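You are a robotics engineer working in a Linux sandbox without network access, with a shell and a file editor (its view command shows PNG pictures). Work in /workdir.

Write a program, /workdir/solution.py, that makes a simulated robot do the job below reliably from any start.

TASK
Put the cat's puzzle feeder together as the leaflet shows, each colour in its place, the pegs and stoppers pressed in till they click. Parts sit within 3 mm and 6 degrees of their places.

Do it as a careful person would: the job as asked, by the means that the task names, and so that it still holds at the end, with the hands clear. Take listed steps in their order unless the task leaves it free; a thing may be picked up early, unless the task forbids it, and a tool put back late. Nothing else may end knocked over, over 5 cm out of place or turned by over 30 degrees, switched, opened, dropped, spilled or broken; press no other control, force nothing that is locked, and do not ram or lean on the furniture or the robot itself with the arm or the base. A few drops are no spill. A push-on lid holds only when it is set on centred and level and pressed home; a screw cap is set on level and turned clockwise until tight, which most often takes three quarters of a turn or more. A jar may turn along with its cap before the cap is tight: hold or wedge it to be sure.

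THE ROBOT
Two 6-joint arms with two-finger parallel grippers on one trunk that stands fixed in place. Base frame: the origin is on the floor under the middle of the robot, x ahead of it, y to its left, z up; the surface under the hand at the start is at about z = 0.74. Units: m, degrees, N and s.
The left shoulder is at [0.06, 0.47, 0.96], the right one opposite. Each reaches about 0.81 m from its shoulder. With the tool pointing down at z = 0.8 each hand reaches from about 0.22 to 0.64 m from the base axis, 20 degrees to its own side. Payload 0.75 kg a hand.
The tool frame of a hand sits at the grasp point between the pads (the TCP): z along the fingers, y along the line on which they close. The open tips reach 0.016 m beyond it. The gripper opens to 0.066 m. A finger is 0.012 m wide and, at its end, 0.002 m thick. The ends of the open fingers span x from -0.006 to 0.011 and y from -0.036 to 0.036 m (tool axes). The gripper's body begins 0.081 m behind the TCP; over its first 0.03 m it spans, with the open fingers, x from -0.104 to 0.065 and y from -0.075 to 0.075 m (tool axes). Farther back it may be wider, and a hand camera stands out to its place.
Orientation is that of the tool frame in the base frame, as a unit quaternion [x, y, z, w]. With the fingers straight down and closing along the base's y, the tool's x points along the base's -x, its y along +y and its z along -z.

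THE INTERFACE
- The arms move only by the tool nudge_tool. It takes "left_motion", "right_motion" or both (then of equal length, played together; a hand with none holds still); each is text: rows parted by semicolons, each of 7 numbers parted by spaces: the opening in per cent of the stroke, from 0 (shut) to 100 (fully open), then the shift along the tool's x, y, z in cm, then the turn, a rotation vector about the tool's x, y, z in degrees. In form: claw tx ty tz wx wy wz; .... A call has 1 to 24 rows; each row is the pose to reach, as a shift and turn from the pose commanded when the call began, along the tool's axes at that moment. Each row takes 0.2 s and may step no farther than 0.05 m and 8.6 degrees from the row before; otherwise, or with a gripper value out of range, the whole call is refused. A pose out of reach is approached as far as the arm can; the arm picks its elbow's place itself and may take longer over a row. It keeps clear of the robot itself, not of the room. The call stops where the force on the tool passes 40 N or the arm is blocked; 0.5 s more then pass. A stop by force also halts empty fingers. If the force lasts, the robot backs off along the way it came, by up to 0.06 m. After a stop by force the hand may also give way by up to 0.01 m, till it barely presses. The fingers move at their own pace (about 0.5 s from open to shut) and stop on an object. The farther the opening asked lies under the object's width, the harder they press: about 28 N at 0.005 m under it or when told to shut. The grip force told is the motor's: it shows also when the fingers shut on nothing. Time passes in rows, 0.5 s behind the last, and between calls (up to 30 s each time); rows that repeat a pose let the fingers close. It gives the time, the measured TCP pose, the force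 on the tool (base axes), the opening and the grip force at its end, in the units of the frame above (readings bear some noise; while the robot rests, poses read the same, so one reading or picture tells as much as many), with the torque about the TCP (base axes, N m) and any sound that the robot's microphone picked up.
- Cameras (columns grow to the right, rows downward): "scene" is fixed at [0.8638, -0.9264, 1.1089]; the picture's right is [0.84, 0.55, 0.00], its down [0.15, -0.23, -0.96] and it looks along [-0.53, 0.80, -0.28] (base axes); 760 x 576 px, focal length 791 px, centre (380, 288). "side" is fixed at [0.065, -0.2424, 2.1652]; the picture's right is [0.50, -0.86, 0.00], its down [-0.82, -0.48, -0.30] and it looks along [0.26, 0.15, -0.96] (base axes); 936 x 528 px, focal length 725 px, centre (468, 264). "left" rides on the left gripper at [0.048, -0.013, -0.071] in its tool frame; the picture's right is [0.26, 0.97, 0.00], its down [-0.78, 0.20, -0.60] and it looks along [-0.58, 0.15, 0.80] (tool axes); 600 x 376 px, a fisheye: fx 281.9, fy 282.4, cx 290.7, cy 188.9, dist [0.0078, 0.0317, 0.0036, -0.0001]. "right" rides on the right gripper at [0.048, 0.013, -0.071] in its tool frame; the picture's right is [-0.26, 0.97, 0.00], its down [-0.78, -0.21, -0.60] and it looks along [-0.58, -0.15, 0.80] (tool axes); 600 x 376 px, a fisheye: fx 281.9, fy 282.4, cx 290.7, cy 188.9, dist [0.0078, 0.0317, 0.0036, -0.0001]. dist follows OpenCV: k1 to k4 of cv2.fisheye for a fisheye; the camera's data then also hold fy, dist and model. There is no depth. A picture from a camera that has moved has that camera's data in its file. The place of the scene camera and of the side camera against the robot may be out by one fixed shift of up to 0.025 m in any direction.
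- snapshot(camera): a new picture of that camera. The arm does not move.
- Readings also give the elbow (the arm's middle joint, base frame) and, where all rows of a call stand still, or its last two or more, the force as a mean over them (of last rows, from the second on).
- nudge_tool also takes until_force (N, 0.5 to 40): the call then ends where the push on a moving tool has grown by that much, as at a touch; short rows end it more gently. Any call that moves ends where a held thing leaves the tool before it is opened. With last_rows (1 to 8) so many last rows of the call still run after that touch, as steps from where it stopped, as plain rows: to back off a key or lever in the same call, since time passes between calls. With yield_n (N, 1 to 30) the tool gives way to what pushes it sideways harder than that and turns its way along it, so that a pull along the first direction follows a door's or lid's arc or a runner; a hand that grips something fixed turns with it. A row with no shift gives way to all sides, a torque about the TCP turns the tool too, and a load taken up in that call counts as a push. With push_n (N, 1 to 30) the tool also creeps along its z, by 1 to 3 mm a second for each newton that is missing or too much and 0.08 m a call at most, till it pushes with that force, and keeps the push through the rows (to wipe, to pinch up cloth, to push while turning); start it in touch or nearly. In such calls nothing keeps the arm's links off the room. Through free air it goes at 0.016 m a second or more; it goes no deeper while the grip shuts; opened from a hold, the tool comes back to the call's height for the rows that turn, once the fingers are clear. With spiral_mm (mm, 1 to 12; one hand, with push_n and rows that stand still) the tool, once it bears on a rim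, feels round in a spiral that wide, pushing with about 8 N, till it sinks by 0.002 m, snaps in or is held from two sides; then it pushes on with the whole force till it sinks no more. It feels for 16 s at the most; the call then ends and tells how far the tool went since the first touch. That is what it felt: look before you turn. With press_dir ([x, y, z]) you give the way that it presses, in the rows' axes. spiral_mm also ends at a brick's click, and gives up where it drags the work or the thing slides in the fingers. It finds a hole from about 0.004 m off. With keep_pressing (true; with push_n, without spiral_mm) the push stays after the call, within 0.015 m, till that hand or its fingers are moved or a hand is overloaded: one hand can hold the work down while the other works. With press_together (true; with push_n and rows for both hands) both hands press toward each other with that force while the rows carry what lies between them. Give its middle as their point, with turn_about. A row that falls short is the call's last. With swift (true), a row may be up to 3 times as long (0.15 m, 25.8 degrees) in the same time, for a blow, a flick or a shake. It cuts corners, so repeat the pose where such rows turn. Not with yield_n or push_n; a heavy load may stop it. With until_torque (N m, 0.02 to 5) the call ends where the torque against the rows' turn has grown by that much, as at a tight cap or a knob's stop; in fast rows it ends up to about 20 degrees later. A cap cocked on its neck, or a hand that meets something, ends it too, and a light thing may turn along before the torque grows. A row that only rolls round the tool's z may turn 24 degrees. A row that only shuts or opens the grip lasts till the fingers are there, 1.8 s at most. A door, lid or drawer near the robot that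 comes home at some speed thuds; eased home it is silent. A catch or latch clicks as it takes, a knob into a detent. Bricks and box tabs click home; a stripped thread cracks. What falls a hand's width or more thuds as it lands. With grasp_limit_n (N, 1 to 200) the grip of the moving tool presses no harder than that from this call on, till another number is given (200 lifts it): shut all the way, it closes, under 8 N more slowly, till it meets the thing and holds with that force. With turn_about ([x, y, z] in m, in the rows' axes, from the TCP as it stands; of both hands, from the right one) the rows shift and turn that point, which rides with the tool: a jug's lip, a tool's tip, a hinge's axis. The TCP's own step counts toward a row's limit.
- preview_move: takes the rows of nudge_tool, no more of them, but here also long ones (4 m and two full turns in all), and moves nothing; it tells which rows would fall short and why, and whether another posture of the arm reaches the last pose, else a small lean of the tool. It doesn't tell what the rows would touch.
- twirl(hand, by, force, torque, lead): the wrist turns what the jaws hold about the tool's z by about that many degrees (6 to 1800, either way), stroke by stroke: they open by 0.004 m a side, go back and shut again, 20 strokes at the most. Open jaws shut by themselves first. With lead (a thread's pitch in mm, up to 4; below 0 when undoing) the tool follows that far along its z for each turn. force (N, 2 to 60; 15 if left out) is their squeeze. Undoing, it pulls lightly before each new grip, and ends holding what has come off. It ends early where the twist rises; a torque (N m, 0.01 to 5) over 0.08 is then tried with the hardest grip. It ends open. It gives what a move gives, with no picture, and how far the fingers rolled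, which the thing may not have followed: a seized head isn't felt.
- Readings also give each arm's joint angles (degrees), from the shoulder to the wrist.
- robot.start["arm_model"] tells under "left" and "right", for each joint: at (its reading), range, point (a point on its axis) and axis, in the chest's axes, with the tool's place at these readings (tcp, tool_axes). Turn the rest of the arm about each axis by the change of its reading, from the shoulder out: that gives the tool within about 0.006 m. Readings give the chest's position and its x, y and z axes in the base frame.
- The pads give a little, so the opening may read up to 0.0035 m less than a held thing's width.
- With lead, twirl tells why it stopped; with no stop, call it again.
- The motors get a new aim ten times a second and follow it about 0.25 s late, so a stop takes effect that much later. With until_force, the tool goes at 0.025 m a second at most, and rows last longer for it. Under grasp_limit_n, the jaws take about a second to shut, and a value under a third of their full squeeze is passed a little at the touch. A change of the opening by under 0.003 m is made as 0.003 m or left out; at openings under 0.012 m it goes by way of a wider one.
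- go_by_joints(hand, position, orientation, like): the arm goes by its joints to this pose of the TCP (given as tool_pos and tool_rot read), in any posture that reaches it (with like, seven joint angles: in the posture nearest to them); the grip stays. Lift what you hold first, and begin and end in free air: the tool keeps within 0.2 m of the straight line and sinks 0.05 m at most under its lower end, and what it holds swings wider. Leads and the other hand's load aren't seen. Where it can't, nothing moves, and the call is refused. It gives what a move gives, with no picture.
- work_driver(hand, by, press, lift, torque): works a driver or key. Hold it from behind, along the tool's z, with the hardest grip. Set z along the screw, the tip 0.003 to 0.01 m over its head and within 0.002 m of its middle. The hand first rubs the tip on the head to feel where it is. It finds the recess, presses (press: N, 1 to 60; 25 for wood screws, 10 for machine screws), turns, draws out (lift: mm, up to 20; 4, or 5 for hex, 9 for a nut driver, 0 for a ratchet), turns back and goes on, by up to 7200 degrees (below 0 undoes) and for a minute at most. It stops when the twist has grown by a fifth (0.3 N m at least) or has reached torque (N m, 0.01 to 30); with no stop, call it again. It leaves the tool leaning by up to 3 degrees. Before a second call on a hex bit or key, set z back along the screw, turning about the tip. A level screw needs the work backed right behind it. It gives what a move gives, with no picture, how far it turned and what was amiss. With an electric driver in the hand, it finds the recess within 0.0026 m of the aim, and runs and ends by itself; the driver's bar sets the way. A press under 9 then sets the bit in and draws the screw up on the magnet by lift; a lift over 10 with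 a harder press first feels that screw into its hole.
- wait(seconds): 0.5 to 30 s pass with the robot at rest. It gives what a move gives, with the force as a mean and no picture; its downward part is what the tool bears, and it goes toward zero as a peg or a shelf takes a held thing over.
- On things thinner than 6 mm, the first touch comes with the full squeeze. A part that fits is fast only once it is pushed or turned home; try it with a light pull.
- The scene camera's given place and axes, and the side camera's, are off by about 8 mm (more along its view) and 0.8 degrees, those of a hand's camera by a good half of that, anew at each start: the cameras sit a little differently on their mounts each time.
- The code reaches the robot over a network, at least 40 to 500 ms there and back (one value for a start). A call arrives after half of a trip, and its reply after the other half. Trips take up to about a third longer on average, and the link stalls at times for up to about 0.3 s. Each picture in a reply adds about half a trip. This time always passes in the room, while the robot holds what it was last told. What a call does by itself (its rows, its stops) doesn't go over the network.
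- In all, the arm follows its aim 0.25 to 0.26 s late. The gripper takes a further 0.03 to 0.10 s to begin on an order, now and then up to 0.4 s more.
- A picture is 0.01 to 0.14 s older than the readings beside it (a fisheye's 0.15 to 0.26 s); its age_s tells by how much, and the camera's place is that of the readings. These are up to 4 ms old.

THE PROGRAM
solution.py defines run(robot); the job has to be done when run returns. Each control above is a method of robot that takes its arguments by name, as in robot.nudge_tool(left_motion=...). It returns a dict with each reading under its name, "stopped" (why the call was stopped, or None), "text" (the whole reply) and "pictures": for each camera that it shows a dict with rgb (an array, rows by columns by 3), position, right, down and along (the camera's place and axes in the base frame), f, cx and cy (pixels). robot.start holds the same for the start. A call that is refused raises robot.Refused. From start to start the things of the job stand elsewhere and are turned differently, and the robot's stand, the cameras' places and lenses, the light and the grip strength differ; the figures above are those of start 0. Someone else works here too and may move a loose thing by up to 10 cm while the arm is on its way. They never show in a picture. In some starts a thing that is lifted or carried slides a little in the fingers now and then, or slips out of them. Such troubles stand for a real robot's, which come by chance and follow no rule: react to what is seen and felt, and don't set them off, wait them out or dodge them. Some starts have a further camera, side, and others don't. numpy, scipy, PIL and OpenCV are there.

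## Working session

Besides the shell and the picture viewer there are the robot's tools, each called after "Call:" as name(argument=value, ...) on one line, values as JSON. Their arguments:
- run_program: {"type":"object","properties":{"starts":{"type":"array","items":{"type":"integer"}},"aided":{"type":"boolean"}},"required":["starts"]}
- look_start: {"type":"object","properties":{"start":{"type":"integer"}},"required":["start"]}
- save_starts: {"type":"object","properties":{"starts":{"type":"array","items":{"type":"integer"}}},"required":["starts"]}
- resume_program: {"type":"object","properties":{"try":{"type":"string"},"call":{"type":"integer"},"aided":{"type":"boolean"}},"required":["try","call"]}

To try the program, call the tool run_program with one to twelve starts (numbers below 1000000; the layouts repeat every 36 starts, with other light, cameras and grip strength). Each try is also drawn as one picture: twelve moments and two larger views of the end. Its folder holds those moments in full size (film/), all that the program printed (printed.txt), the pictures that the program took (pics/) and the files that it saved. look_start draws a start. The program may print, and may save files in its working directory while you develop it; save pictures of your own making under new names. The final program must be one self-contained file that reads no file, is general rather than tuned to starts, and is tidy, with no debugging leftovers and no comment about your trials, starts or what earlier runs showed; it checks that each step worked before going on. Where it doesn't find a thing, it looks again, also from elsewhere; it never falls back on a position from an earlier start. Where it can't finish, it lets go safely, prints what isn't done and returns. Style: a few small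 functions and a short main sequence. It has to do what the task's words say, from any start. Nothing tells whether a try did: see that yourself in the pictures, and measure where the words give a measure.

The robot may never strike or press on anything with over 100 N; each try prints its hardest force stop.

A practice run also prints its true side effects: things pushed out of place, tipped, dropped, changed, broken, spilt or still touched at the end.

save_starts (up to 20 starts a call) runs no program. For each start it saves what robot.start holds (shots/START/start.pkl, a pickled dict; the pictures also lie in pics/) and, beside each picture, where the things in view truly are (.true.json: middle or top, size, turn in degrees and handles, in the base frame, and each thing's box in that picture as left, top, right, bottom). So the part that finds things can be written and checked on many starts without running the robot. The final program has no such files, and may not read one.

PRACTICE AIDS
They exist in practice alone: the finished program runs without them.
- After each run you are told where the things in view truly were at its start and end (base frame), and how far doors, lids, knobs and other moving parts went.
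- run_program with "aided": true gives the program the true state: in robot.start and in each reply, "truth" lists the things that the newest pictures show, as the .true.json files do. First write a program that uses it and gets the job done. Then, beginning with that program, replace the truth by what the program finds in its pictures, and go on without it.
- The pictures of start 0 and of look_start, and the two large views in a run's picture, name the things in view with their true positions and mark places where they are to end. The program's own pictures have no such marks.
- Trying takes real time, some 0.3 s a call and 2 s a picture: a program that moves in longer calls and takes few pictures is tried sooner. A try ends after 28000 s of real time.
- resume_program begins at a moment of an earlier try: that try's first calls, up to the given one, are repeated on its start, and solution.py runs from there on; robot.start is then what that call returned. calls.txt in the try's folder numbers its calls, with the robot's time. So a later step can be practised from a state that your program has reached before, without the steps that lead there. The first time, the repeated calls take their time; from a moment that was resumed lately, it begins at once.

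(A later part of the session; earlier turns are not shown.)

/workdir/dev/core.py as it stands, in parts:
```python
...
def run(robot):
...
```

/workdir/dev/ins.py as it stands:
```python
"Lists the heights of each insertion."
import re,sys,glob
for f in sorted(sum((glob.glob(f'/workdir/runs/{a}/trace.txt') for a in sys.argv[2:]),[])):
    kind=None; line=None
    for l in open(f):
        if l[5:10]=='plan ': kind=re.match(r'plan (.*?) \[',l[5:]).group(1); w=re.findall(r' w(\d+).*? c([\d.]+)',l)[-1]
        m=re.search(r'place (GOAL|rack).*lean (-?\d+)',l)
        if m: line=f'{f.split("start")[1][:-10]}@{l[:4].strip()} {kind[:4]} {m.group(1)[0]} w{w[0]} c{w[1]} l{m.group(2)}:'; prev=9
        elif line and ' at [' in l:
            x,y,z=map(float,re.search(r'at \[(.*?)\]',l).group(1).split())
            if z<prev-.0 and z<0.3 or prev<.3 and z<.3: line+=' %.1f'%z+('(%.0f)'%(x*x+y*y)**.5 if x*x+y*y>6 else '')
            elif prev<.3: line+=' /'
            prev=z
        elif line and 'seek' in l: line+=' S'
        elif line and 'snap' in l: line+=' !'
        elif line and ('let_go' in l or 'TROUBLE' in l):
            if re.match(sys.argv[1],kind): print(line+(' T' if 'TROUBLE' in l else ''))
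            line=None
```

```bash
cd /workdir; cd dev; python - <<'E'
import subprocess,collections,re
out=subprocess.run("python ins.py '.*' '016*'",shell=True,capture_output=True,text=True).stdout.strip().split('\n')
st=collections.defaultdict(list)
for l in out:
    st[l.split()[1]].append(l.count('/')+1)
    if l.count('/')>1 or 'T' in l.split(':')[1] or (l.split()[1] in('stop','tall','shor') and ' G ' in l and ('!' not in l or len(l.split(':')[1].split())>11)): print(l[:200])
for k,v in st.items(): print(k,collections.Counter(v))
E
for r in 219 224 232 240; do echo == $r; grep TROUBLE ../runs/016_start$r/trace.txt | cut -c1-100 | head -8; done
```

```text
216@372 shor G w18 c0.0 l-45: -1.8 / -3.0 / -3.0 / -1.1 S -7.6 ! -12.0 -12.1
217@337 tall G w18 c0.0 l-55: -1.9 / -0.3 / -0.8 / -1.0 S -6.8(3) -7.0(3) -7.2(3) -8.2(3) ! -11.9 -11.7
217@397 tall G w18 c0.0 l-60: -0.5 / -1.2 / -0.5 / S -5.5(5) -5.7(5) -5.8(5) -5.9(5) / -0.6 / -2.3 S -8.5(3) -8.3(3) -8.5(3) ! -12.2 -11.9
217@561 shor G w18 c0.0 l50: -1.8 / -2.5 / -1.8 / -2.1 S -8.1 -8.4 -8.6 -9.1 -9.5 -6.7 -9.2 ! -13.3 -13.1
219@266 tall G w18 c0.0 l-46: -2.4 / -2.5 / -2.6 / -2.3 S -7.8 -9.8 ! -13.4 -13.2
219@431 shor G w18 c0.0 l60: -1.0 S -7.0 -7.2 -7.3 -7.4 -7.8 -8.2 -6.7 -8.3 -9.1 ! -13.2 -13.1
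219@598 fenc G w6 c0.0 l-10: -0.1(3) / -0.3(3) / -5.4 -13.9 -13.7
224@190 tall G w18 c0.0 l50: 0.1 -1.7 / -1.7 / -1.8 / -3.0 -7.4 -8.9 ! -12.8 -13.0
224@241 tall G w18 c0.0 l57: -1.3 / -2.3 / -2.5 / -2.2 S -9.3 ! -12.8 -12.9
224@291 tall G w18 c0.0 l55: -1.5 / -2.9 / -2.1 / -3.1 -7.2(3) -8.4(3) ! -12.5 -12.7
224@406 shor G w18 c0.0 l-40: -1.3 / -1.8 / -2.9 / 0.1 S -6.4 -7.1 -7.7 -8.6 ! -12.4 -12.2
224@659 well G w44 c0.0 l0: T
244@138 post G w14 c0.1 l-40: -1.4(3) / -1.2 / -1.7 / -0.7(3) S -9.5(6) -9.8(6) -10.5(6) -10.6(6)
244@455 tall G w18 c0.0 l-55: T
post Counter({1: 14, 2: 2, 4: 1})
drum Counter({1: 8})
stop Counter({1: 14})
tall Counter({1: 12, 4: 5, 6: 1})
shor Counter({1: 11, 4: 3, 2: 1})
fenc Counter({1: 10, 3: 1, 2: 1})
well Counter({1: 11, 2: 2})
red Counter({1: 3, 2: 1})
yell Counter({1: 4})
blue Counter({1: 4})
== 219
 176 TROUBLE the fingers missed the stopper
 204 TROUBLE the stopper lies otherwise
 368 TROUBLE the fingers missed the tall peg
== 224
 400 TROUBLE it found no way there; nothing moved
 662 TROUBLE stopped in row 8 (left hand): the held thing left the tool; the commanded pose is now t
 668 TROUBLE the well lies otherwise
 760 TROUBLE the blue cover lies otherwise
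== 232
 411 TROUBLE the short peg lies otherwise
== 240
  87 TROUBLE the stopper lies otherwise
  96 TROUBLE the fingers missed the stopper
 183 TROUBLE the stopper isn't where it was
 190 TROUBLE the stopper lies otherwise
 246 TROUBLE no way to take the stopper
 246 TROUBLE no way to take the stopper
 246 TROUBLE no way to take the stopper
 246 TROUBLE no way to take the stopper
```

```bash
cd /workdir; wc -l src/*.py; ls dev; ls runs | tail -20
```

```text
  176 src/p1_geometry.py
  103 src/p2_models.py
  181 src/p3_vision.py
  240 src/p4_arm.py
  154 src/p5_plan.py
  261 src/p6_cell.py
  141 src/p7_route.py
  381 src/p8_work.py
 1637 total
D.pkl
D2.pkl
__pycache__
ba.py
cal.pkl
core.py
core014.py
det.sh
dry.py
exp1.py
extra.py
fake.py
hook.py
hooks.py
ins.py
kin.py
mk.sh
pl.sh
probe10.py
probe6.py
probe7.py
probe8.py
probe9.py
rp.py
s1.py
s2.py
s3.py
s4.py
s5.py
s6.py
s7.py
s8.py
s9.py
sheet.py
show.py
spy.py
src014
sub.py
t1.py
t2.py
t3.py
t4.py
t5.py
t6.py
t7.py
t8.py
t9.py
tools.py
tr.sh
u1.py
u2.py
u3.py
u4.py
u5.py
u6.py
u7.py
u8.py
u9.py
v1.py
v2.py
v3.py
vis.py
w1.py
w2.py
w3.py
w4.py
w5.py
w6.py
w7.py
w8.py
x1.py
x2.py
x3.py
x4.py
x5.py
x6.py
x7.py
y1.py
y2.py
y3.py
y4.py
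z1.py
z2.py
z3.py
z4.py
z5.py
z6.py
z7.py
z8.py
014_start180
014_start181
014_start183
014_start185
014_start188
014_start196
014_start204
014_start208
015_start110
015_start111
015_start72
015_start73
016_start216
016_start217
016_start219
016_start221
016_start224
016_start232
016_start240
016_start244
```

```bash
cd /workdir; cat src/p1_geometry.py src/p2_models.py src/p3_vision.py
```

```text
"""Puts the cat's puzzle feeder together.

The hand cameras match outlines of the base, the mat and the parts against each picture. That gives
the places of the parts and keeps a calibration of both arms up to date. A planner picks grasps that
clear the scene, with a put-down or a hand-over where one grasp can't do. Poses are 4 x 4 matrices in
the mat's frame (z = 0 on its top) unless a name says otherwise.
"""
import re
from contextlib import suppress
from dataclasses import dataclass, field, replace
from itertools import product

import cv2
import numpy as np
from scipy.linalg import block_diag
from scipy.spatial import ConvexHull
from scipy.spatial.transform import Rotation

cv2.setNumThreads(1)
RNG = np.random.default_rng(0)
DEG = np.pi / 180
X, Y, Z = np.eye(3)


class Trouble(Exception):
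    """A step did not work out."""


# ---------------------------------------------------------------- geometry

def pose(turn=np.eye(3), place=(0, 0, 0)):
    turn, place = np.asarray(turn), np.asarray(place)
    out = np.zeros(np.broadcast_shapes(turn.shape[:-2], place.shape[:-1]) + (4, 4))
    out[..., :3, :3], out[..., :3, 3], out[..., 3, 3] = turn, place, 1
    return out


def shift(place):
    return pose(place=place)


def spin(axis, angle):
    """The turn about the x, y or z axis (0, 1, 2)."""
    out, i, j = shift(np.zeros(np.shape(angle) + (3,))), (axis + 1) % 3, (axis + 2) % 3
    out[..., i, i] = out[..., j, j] = np.cos(angle)
    out[..., j, i], out[..., i, j] = np.sin(angle), -np.sin(angle)
    return out


def flat_pose(x, y, yaw, z=0.0):
    return shift(np.stack(np.broadcast_arrays(x, y, z), -1)) @ spin(2, yaw)


def planar(T):
    return T[0, 3], T[1, 3], np.arctan2(T[1, 0], T[0, 0])


def inv(T):
    back = np.swapaxes(T[..., :3, :3], -1, -2)
    return pose(back, -(back @ T[..., :3, 3:])[..., 0])


def twist(x):
    x = np.array(x, float)
    return pose(Rotation.from_rotvec(x[..., 3:]).as_matrix(), x[..., :3])


def untwist(T):
    return np.concatenate([T[..., :3, 3], Rotation.from_matrix(T[..., :3, :3]).as_rotvec()], -1)


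def carry(T, points):
    return points @ np.swapaxes(T[..., :3, :3], -1, -2) + T[..., None, :3, 3]


def norm(v):
    return np.linalg.norm(v, axis=-1)


def unit(v):
    return v / np.maximum(norm(v), 1e-12)[..., None]


def grid(*axes):
    return np.stack(np.meshgrid(*axes, indexing="ij"), -1).reshape(-1, len(axes))


def ring(x, y, z, radius, n=32):
    angle = np.arange(n) * 2 * np.pi / n
    return np.c_[x + radius * np.cos(angle), y + radius * np.sin(angle), np.full(n, z)]


def rect(x, y, z, width, depth):
    return np.array([[x + i * width / 2, y + j * depth / 2, z] for i, j in ((-1, -1), (1, -1), (1, 1), (-1, 1))])


def block(x, y, width, depth, low, high):
    return np.vstack([rect(x, y, low, width, depth), rect(x, y, high, width, depth)])


def lathe(*profile):
    return np.vstack([ring(0, 0, z, radius * 1.003) for radius, z in profile])


def faces(points):
    return np.unique(ConvexHull(points).equations.round(6), axis=0)


def outside(planes, points):
    """How far each point lies outside each convex body: (bodies, points)."""
    return (planes[..., :3] @ points.T + planes[..., 3:]).max(-2)


def hidden(eye, points, planes, grow=0.0):
    """Which points lie behind any of the convex bodies, seen from the eye."""
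    near = planes[..., :3] @ eye[:, None] + planes[..., 3:] - grow
    far = planes[..., :3] @ points.T + planes[..., 3:] - grow
    cross = near / (near - far + 1e-12)
    enter, leave = np.where(near >= far, cross, 0).max(-2), np.where(near < far, cross, 1).min(-2)
    return (np.maximum(enter, 0) < np.minimum(leave, 1)).any(0)


def creases(points):
    """The edges of a convex body: both ends and the normals of both faces."""
    hull = ConvexHull(points)
    normal = hull.equations[:, :3]
    return [(points[corner[k - 1]], points[corner[k - 2]], normal[i], normal[j])
            for i, corner in enumerate(hull.simplices) for k, j in enumerate(hull.neighbors[i])
            if i < j and normal[i] @ normal[j] < 0.99999]


class Shape:
    """A body made of convex pieces, with sampled edges. Marks are loops drawn on faces that look up."""
    SIDES = np.vstack([ring(0, 0, 0, 1, 12), Z, -Z])

    def __init__(self, *pieces, marks=(), edged=True, step=0.0015):
        self.corners = np.vstack(pieces)
        self.middle = (self.corners.min(0) + self.corners.max(0)) / 2
        self.radius = norm(self.corners - self.middle).max()
        self.hulls = np.array([np.c_[self.SIDES, -(piece @ self.SIDES.T).max(0)] for piece in pieces])
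        self.pieces = [faces(piece)[None] for piece in pieces if edged]
        edges = [edge for piece in pieces if edged for edge in creases(piece)]
        edges += [(a, b, Z, Z) for loop in marks for a, b in zip(loop, np.roll(loop, -1, 0))]
        a, b, left, right = map(np.array, zip(*edges))
        count = np.ceil(norm(b - a) / step).astype(int)
        i = np.repeat(np.arange(len(a)), count)
        along = (np.concatenate([np.arange(n) for n in count]) + 0.5) / count[i]
        points = a[i] + along[:, None] * (b - a)[i]
        mark = (left == right).all(1)[i]
        keep = np.ones(len(i), bool)
        for piece, sign in product(self.pieces, (1, -1)):
            keep &= mark | (outside(piece, points + sign * 1e-4 * unit(left - right)[i])[0] > -1e-6)
        i = i[keep]
        self.points, self.along, self.left, self.right = points[keep], unit(b - a)[i], left[i], right[i]
        self.length = (norm(b - a) / count)[i]
        self.mark, picks = mark[keep], [0]
        for _ in range(39):
            picks.append(norm(self.points[:, None] - self.points[picks]).min(1).argmax())
        self.samples = self.points[picks]
        self.sharp = self.mark | ((self.left * self.right).sum(1) < 0.6)

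    def outline(self, eye, gap):
        """Edge points seen from the eye, about gap radians apart: places, directions and how plain they should be."""
        sight = eye - self.points
        left, right = (sight * self.left).sum(1) > 0, (sight * self.right).sum(1) > 0
        i = np.flatnonzero((left != right) | (left & self.sharp))
        run = np.cumsum(self.length[i] * norm(np.cross(sight[i], self.along[i])) / norm(sight[i]) ** 2)
        i = i[np.diff(run // gap, prepend=-1) > 0]
        for piece in self.pieces:
            i = i[~hidden(eye, self.points[i], piece, -2e-4)]
        return self.points[i], self.along[i], np.where((left != right) | self.mark, 1, 0.3)[i]

    def bounds(self, T):
        return self.hulls @ inv(T)


# ---------------------------------------------------------------- the kit

TABLE, DECK, MAT_HEIGHT = -0.012, 0.022, 0.752
POST_HOLES = [(-0.135, 0.06), (-0.015, 0.06)]
TALL_HOLES = [(0.045, 0.07), (0.133, 0.07), (0.089, 0.024)]
SHORT_HOLES = [(0.089, 0.07), (0.045, 0.024), (0.133, 0.024)]
FENCE_SLOTS = [(0.056, -0.052), (0.094, -0.052), (0.132, -0.052)]
RECESSES = [(-0.125, -0.054), (-0.064, -0.054), (-0.003, -0.054)]
PEG_RACK = [(u, v) for u in (0.245, 0.3, 0.355) for v in (0.032, 0.088)]
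STOPPER_RACK = [(-0.218, 0.022), (-0.218, 0.078)]
STANDS = [(0.3, 0.06, 0.17, 0.1, 0.014), (0.29, -0.085, 0.13, 0.084, 0.012), (-0.335, 0.025, 0.1, 0.036, 0.016),
          (-0.218, 0.05, 0.028, 0.096, 0.015)]

BASE = Shape(block(0, 0, 0.32, 0.2, 0, DECK), edged=False, marks=[
    rect(0, 0, DECK, 0.32, 0.2), *[rect(*at, DECK, 0.0144, 0.0223) for at in POST_HOLES],
    *[ring(*at, DECK, 0.0051, 16) for at in TALL_HOLES + SHORT_HOLES],
    *[rect(*at, DECK, 0.0067, 0.0707) for at in FENCE_SLOTS], *[ring(*at, DECK, 0.0227) for at in RECESSES]])
MAT = Shape(
    block(0, -0.0158, 0.84, 0.31, TABLE, 0), *[block(*stand[:4], 0, stand[4]) for stand in STANDS],
    *[block(u, v, 0.009, 0.009, 0, 0.008) for u in (-0.34, -0.28) for v in (0.087, 0.115)], edged=False, step=0.003,
    marks=[rect(0, -0.0158, 0, 0.8376, 0.3075), *[rect(u, v, h, w, d) for u, v, w, d, h in STANDS],
           *[ring(*at, 0.014, 0.0055, 16) for at in PEG_RACK]])
LEAFLET = Shape(block(0, 0.1485, 0.42, 0.297, -0.15, 0), edged=False, step=0.006, marks=[rect(0, 0.1485, 0, 0.42, 0.297)])
LEAN = shift((TABLE + 0.005) * Z) @ spin(0, 60 * DEG)


def peg(height):
    head = [(0.009 * np.cos(a), height - 0.009 + 0.009 * np.sin(a)) for a in np.radians([0, 22, 45, 67, 85])]
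    return Shape(lathe((0.009, 0), *head), lathe((0.0049, 0.001), (0.0049, -0.011), (0.003, -0.013)))


def fence():
    y = np.array([-0.035, -0.031, -0.0215, -0.0135, -0.004, 0.004, 0.0135, 0.0215, 0.031, 0.035])
    top = 0.0368 + 0.0036 * np.cos(y * 2 * np.pi / 0.035)
    return Shape(*[np.array([(x, y[k], z) for x in (-0.003, 0.003) for k in piece for z in (0, top[k])])
                   for piece in ((0, 1, 2), (2, 3), (3, 4, 5, 6), (6, 7), (7, 8, 9))])


POST = Shape(block(0, 0, 0.0138, 0.0218, 0, 0.0615), *[block(0, y, 0.0138, 0.0073, 0.0615, 0.085) for y in (-0.00725, 0.00725)])
DRUM = Shape(lathe((0.0162, -0.05), (0.019, -0.0472), (0.019, 0.0472), (0.0162, 0.05)), lathe((0.002, -0.069), (0.002, 0.069)))
STOPPER = Shape(block(0, 0, 0.0136, 0.0214, 0, 0.012), block(0, 0, 0.0128, 0.0063, -0.014, 0.001))
TALL, SHORT, FENCE = peg(0.052), peg(0.03), fence()
WELL = Shape(lathe((0.022, 0), (0.022, 0.03)), marks=[ring(0, 0, 0.03, 0.0192)])
COVER = Shape(lathe((0.024, 0.007), (0.024, 0.0105)), lathe((0.0077, 0.01), (0.0077, 0.026), (0.005, 0.029)),
              lathe((0.018, 0), (0.018, 0.008)))


# ---------------------------------------------------------------- the arms

TIP = np.array([0.0035, 0, 0.0155])
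STROKE, SIGHT = 0.066, np.array([-0.48, 0, 0.88])
LIMITS = np.radians([[-170, -98, 16, -168, 12, -168], [170, 66, 170, 168, 119, 168]])
MOUNTS = {1: pose(Rotation.from_quat([0.24892, 0.19166, -0.57908, -0.75231]).as_matrix(), [0.048, -0.013, -0.071]),
          -1: pose(Rotation.from_quat([0.19166, 0.24892, -0.75231, -0.57908]).as_matrix(), [0.048, 0.013, -0.071])}
UPPER_ARM, FOREARM, HAND = np.array([0.06, 0, 0.3]), 0.3, 0.1997
FINGER = [np.array([(-0.0013, 0, 0.0155), (0.0084, 0, 0.0155), (-0.0013, 0.0023, 0.0155), (0.0084, 0.0023, 0.0155),
                    (-0.027, 0.007, -0.056), (-0.027, 0.02, -0.056), (0.0195, 0.0055, -0.04), (0.0205, 0.0285, -0.044),
                    (0, 0.03, -0.06)]),
          np.vstack([ring(0.0205, -0.054, y, 0.0095, 12)[:, [0, 2, 1]] for y in (0.006, 0.029)]),
          block(-0.0025, 0.018, 0.049, 0.024, -0.085, -0.06)]
FINGER_FACETS = [np.linspace(corners, np.roll(corners, -1, 0), 12, axis=1).reshape(-1, 3)
                 for piece in FINGER for corners in piece[ConvexHull(piece).simplices]]
FINGER_EDGES = [((-0.0013, 0, 0.0155), (0.0084, 0, 0.0155), 4), ((-0.0013, 0, 0.0155), (-0.025, 0.0065, -0.05), 30),
                ((0.0084, 0.0023, 0.0155), (0.0165, 0.02, -0.025), 22)]


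class OpenFingers:
    """The edges of the open fingers that the hand's own camera sees."""

    @staticmethod
    def outline(*_):
        points = np.vstack([np.linspace(a, b, n + 2)[1:-1] for a, b, n in FINGER_EDGES]) + 0.03295 * Y
        along = np.vstack([np.tile(unit(np.subtract(b, a)), (n, 1)) for a, b, n in FINGER_EDGES])
        points, along = (np.vstack([a, a * [1, -1, 1]]) for a in (points, along))
        return points, along, np.ones(len(points))


def links(side, q):
    """The elbow's and the tool's pose in the robot's frame; side is 1 for the left arm, -1 for the right."""
    q = np.moveaxis(q, -1, 0)
    elbow = shift([0.06, 0.47 * side, 0.96]) @ spin(2, -side * q[0]) @ spin(1, q[1]) @ shift(UPPER_ARM) @ spin(1, q[2])
    wrist = elbow @ shift(FOREARM * Z) @ spin(2, -side * q[3]) @ spin(1, q[4]) @ spin(2, -side * q[5])
    return elbow, wrist @ shift(HAND * Z)


def solve_arm(side, tool):
    """The joint angles for tool poses in the robot's frame; out of reach the elbow comes out straight."""
    wrist = tool[..., :3, 3] - HAND * tool[..., :3, 2] - [0.06, 0.47 * side, 0.96]
    upper, kink = norm(UPPER_ARM), np.arctan2(UPPER_ARM[0], UPPER_ARM[2])
    bend = np.arccos(np.clip((norm(wrist) ** 2 - upper ** 2 - FOREARM ** 2) / (2 * upper * FOREARM), -1, 1))
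    waist = np.arctan2(wrist[..., 1], wrist[..., 0])
    shoulder = (np.arctan2(norm(wrist[..., :2]), wrist[..., 2]) - kink
                - np.arctan2(FOREARM * np.sin(bend), upper + FOREARM * np.cos(bend)))
    rest = spin(1, -shoulder - bend - kink) @ spin(2, -waist) @ tool
    return np.stack([-side * waist, shoulder, bend + kink, -side * np.arctan2(rest[..., 1, 2], rest[..., 0, 2]),
                     np.arccos(np.clip(rest[..., 2, 2], -1, 1)), -side * np.arctan2(rest[..., 2, 1], -rest[..., 2, 0])], -1)


def aim(place, heading, lean=0, roll=0):
    """A tool pose that points down and leans toward the heading (degrees), where its camera looks unless rolled."""
    return shift(place) @ spin(2, heading * DEG) @ spin(1, np.pi - lean * DEG) @ spin(2, roll * DEG)


# ---------------------------------------------------------------- pictures

class View:
    """One picture of a hand camera, with the arm's readings and the camera's pose."""

    def __init__(self, picture, arm, fingers=True):
        self.picture, self.rgb, self.arm, self.maps = picture, picture["rgb"], arm, {}
        self.focal, self.centre = np.array([picture["f"], picture["fy"]]), np.array([picture["cx"], picture["cy"]])
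        self.lens = np.r_[picture["dist"][::-1], 1]
        self.q, self.pose = arm.q, arm.tool() @ arm.mount
        self.tones = (cv2.GaussianBlur(np.sqrt(self.rgb + np.float32(8)), (0, 0), 0.7) * 320).astype(np.int16)
        self.clear = cv2.circle(np.zeros(self.rgb.shape[:2], np.uint8), self.centre.astype(int), 307, 1, -1)
        for side, corners in product((1, -1) if fingers else (), FINGER_FACETS):
            self.blot(self.clear, carry(inv(arm.mount), (corners + arm.width / 2 * Y) * [1, side, 1]))
        self.clear = cv2.erode(self.clear, np.ones((7, 7)), borderValue=0)

    def project(self, points):
        """Pixels of points given in the camera's frame."""
        off = np.sqrt(points[..., 0] ** 2 + points[..., 1] ** 2) + 1e-9
        angle = np.minimum(np.arctan2(off, points[..., 2]), 2)
        return points[..., :2] * (angle * np.polyval(self.lens, angle * angle) / off)[..., None] * self.focal + self.centre

    def blot(self, mask, rim):
        cv2.fillPoly(mask, [self.project(rim).round().astype(np.int32)], 0)

    def sees(self, points, blockers=None):
        """Which points (camera's frame) are in the picture and behind neither the fingers nor the blockers."""
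        free = self.sample(self.clear, self.project(points)[None])[0] > 0 if len(points) else np.zeros(0, bool)
        if blockers is not None and len(blockers):
            free[free] = ~hidden(np.zeros(3), points[free], blockers, 0.0007)
        return free

    def outline(self, shape, T, gap, blockers=None):
        """The part of the shape's outline that shows when the shape stands at T in the camera's frame."""
        outline = shape.outline(inv(T)[:3, 3], gap)
        seen = self.sees(carry(T, outline[0]), blockers)
        return [a[seen] for a in outline]

    @staticmethod
    def sample(image, pixels):
        pixels = pixels.astype(np.float32)
        return cv2.remap(image, pixels[..., 0], pixels[..., 1], cv2.INTER_LINEAR).astype(np.float32)

    def likeness(self, paint):
        """How much each pixel looks like a paint, 0 to 255: hue, range of saturation, range of brightness."""
        if paint not in self.maps:
            hue, dull, vivid, dark, bright = paint
            r, g, b = cv2.split(cv2.GaussianBlur(self.rgb * self.arm.gains.astype(np.float32), (0, 0), 0.8))
            tint = (r - g + 0.577j * (r + g - 2 * b)) / (r + g + b + 30) * np.complex64(np.exp(-1j * hue * DEG))
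            stray = abs(tint.imag) / (0.03 + 0.13 * abs(tint.real))
            margins = (np.minimum(tint.real - dull, vivid - tint.real) / (0.02 + 0.15 * dull), (1 - stray) * 3,
                       np.minimum(r + g + b - 3 * dark, 3 * bright - r - g - b) / 30)
            self.maps[paint] = (255 * np.prod([0.5 + 0.5 * np.tanh(m) for m in margins], 0)).astype(np.uint8)
        return self.maps[paint]

    def edge_map(self, blur):
        """Blurred edge strength as a vector at twice the edge's angle, so that crossing edges count against."""
        if blur not in self.maps:
            du, dv = (cv2.Sobel(self.tones, cv2.CV_32F, *order) / 64 for order in ((1, 0), (0, 1)))
            uu, uv, vv = (cv2.transform(a, np.ones((1, 3))) for a in (du * du, du * dv, dv * dv))
            strength = np.dstack([vv - uu, -2 * uv]) / (np.sqrt(uu + vv)[..., None] + 15) ** 2
            self.maps[blur] = (cv2.GaussianBlur(strength * self.clear[..., None], (0, 0), blur) * (1 + blur) * 500).astype(np.int16)
        return self.maps[blur]

    def match(self, outline, poses, blur):
        """How well the outline lies on edges at each pose (camera's frame), summed over its points."""
        points, along, plain = outline
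        if not len(points):
            return np.zeros(len(poses))
        if len(poses) > 2000:
            return np.concatenate([self.match(outline, some, blur) for some in np.array_split(poses, len(poses) // 1000)])
        pixels = self.project(carry(poses, points))
        u, v = np.moveaxis(self.project(carry(poses, points + 1e-4 * along)) - pixels, -1, 0)
        edge = self.sample(self.edge_map(blur), pixels)
        return ((edge[..., 0] * (u * u - v * v) + edge[..., 1] * 2 * u * v) / (u * u + v * v + 1e-12)) @ plain / 1000

    def nearest_edges(self, pixels, across, reach):
        """The offset to the best edge across each pixel, and a weight for it."""
        steps = np.arange(-reach - 1, reach + 1.01, 0.5)
        line = pixels[:, None] + steps[:, None] * across[:, None]
        tones = sum(self.sample(self.tones, line + k * across[:, None, ::-1] * [1, -1]) for k in (-1.2, 0, 1.2)) / 48
        slope = norm(tones[:, 2:] - tones[:, :-2])
        before, here, after = slope[:, :-2], slope[:, 1:-1], slope[:, 2:]
        weight = ((here >= after) & (here > before)) * (here / (here + 12)) ** 2
        best = np.arange(len(pixels)), np.argmax(weight * np.exp(-(steps[2:-2] / reach) ** 2), 1)
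        fine = 0.25 * (after - before)[best] / np.maximum((2 * here - before - after)[best], 1e-6)
        return steps[2:-2][best[1]] + np.clip(fine, -0.5, 0.5), weight[best]


@dataclass
class Fit:
    x: np.ndarray
    spread: np.ndarray
    hits: np.ndarray
    counts: np.ndarray

    @property
    def share(self):
        return self.hits.sum() / (self.counts.sum() + 5)


def climb(frames, targets, spread, blurs, tries=400):
    """A random search for the offsets, on less and less blurred edges."""
    best, root = np.zeros((1, len(spread))), np.linalg.cholesky(spread)
    for k, blur in enumerate(blurs):
        x = best[RNG.integers(len(best), size=tries)] + 0.65 ** k * RNG.normal(size=(tries, len(root))) @ root.T
        x[:len(best)] = best
        poses = frames(x)
        score = sum(view.match(view.outline(shape, poses[0, i], 0.03, blockers), poses[:, i], blur)
                    for i, (view, shape, blockers) in enumerate(targets))
        best = x[np.argsort(-score)[:6]]
    return best[0]


def fit(frames, targets, spread, blurs=(), reaches=(5, 3, 2, 2), gap=0.012, trust=1.0):
    """Finds the offsets x that lay outlines on picture edges, given their prior covariance and the trust in an edge point.

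    targets lists (view, shape, blockers); frames maps rows of x to each target's pose in its camera's frame.
    """
    x, prior = climb(frames, targets, spread, blurs), np.linalg.inv(spread) / trust
    for reach in reaches:
        poses = frames(x + 1e-6 * np.eye(len(x) + 1, len(x), -1))
        rows = [np.zeros((0, len(x) + 4))]
        for i, (view, shape, blockers) in enumerate(targets):
            points, along, plain = view.outline(shape, poses[0, i], gap, blockers)
            if len(points):
                pixels = view.project(carry(poses[:, i], points))
                across = unit(view.project(carry(poses[0, i], points + 1e-4 * along)) - pixels[0])[:, ::-1] * [1, -1]
                slopes = ((pixels[1:] - pixels[0]) * across).sum(-1).T / 1e-6
                rows.append(np.c_[(slopes, *view.nearest_edges(pixels[0], across, reach), plain, np.full(len(points), i))])
        rows, step = np.vstack(rows), 0 * x
        slopes, (offset, weight, plain, which) = rows[:, :-4], rows[:, -4:].T
        for _ in range(4):
            weighted = slopes.T * 2 * weight * plain / (1 + ((offset - slopes @ step) * 4 / reach) ** 2)
            information = weighted @ slopes + prior
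            step = np.linalg.solve(information, weighted @ offset - prior @ x)
        x = x + step
    hit = (abs(offset - slopes @ step) < 1) & (weight > 0.12)
    return Fit(x, np.linalg.inv(information), *(np.bincount(which.astype(int), w, len(targets)) for w in (hit * plain, plain)))


def fit_pose(shape, T, views, sigma, about=None, blockers=lambda view: None, **options):
    """Refines the pose of a shape in several views; sigma is the prior spread of a twist in the frame about."""
    about, cameras = T if about is None else about, np.array([inv(view.pose) for view in views])
    found = fit(lambda x: cameras @ (about @ twist(x) @ inv(about) @ T)[:, None],
                [(view, shape, blockers(view)) for view in views], np.diag(np.square(sigma)), **options)
    return about @ twist(found.x) @ inv(about) @ T, found


def painted(paint, points, views, masks):
    """How well the points (rows, columns, 3) show the paint, as a mean over the views that see them."""
    total, weight = 0, 4
    for view, mask in zip(views, masks):
        local = carry(inv(view.pose).astype(np.float32), points.astype(np.float32))
        pixels = view.project(local)
        seen = view.sample(mask, pixels) / (norm(local) ** 2 + 0.02)
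        total, weight = total + seen * view.sample(view.likeness(paint), pixels) / 255, weight + seen
    return total / weight


def sweep(shape, poses, views, sigma, blurs, keep=6):
    """Tries a shape that shows from above at many poses, and refines the best few that differ."""
    score, found = 0, []
    for camera, view in ((inv(view.pose), view) for view in views):
        score += view.match(shape.outline(inv(camera @ poses[len(poses) // 2])[:3, 3], 0.06), camera @ poses, blurs[0])
    poses = poses[np.argsort(-score)[:2000]]
    while len(found) < keep and len(poses):
        found.append(fit_pose(shape, poses[0], views, sigma, blurs=blurs, reaches=(6, 4, 3, 2)))
        poses = poses[norm(carry(poses, shape.corners) - carry(poses[0], shape.corners)).max(1) > 0.03]
    return max(found, key=lambda one: one[1].hits.sum() * one[1].share)


def find_mount(pictures, arm):
    """Where the camera sits on the hand, from the open fingers in its pictures."""
    views = [View(picture, arm, False) for picture in pictures]
    for view in views:
        view.pose = np.eye(4)
    return inv(fit_pose(OpenFingers, inv(MOUNTS[arm.side]), views, np.array([4, 4, 5, 4, 4, 4]) * 1e-3,
                        blurs=(4, 4, 2.5, 2.5, 1.5, 1), reaches=(6, 4, 3, 2))[0])
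```

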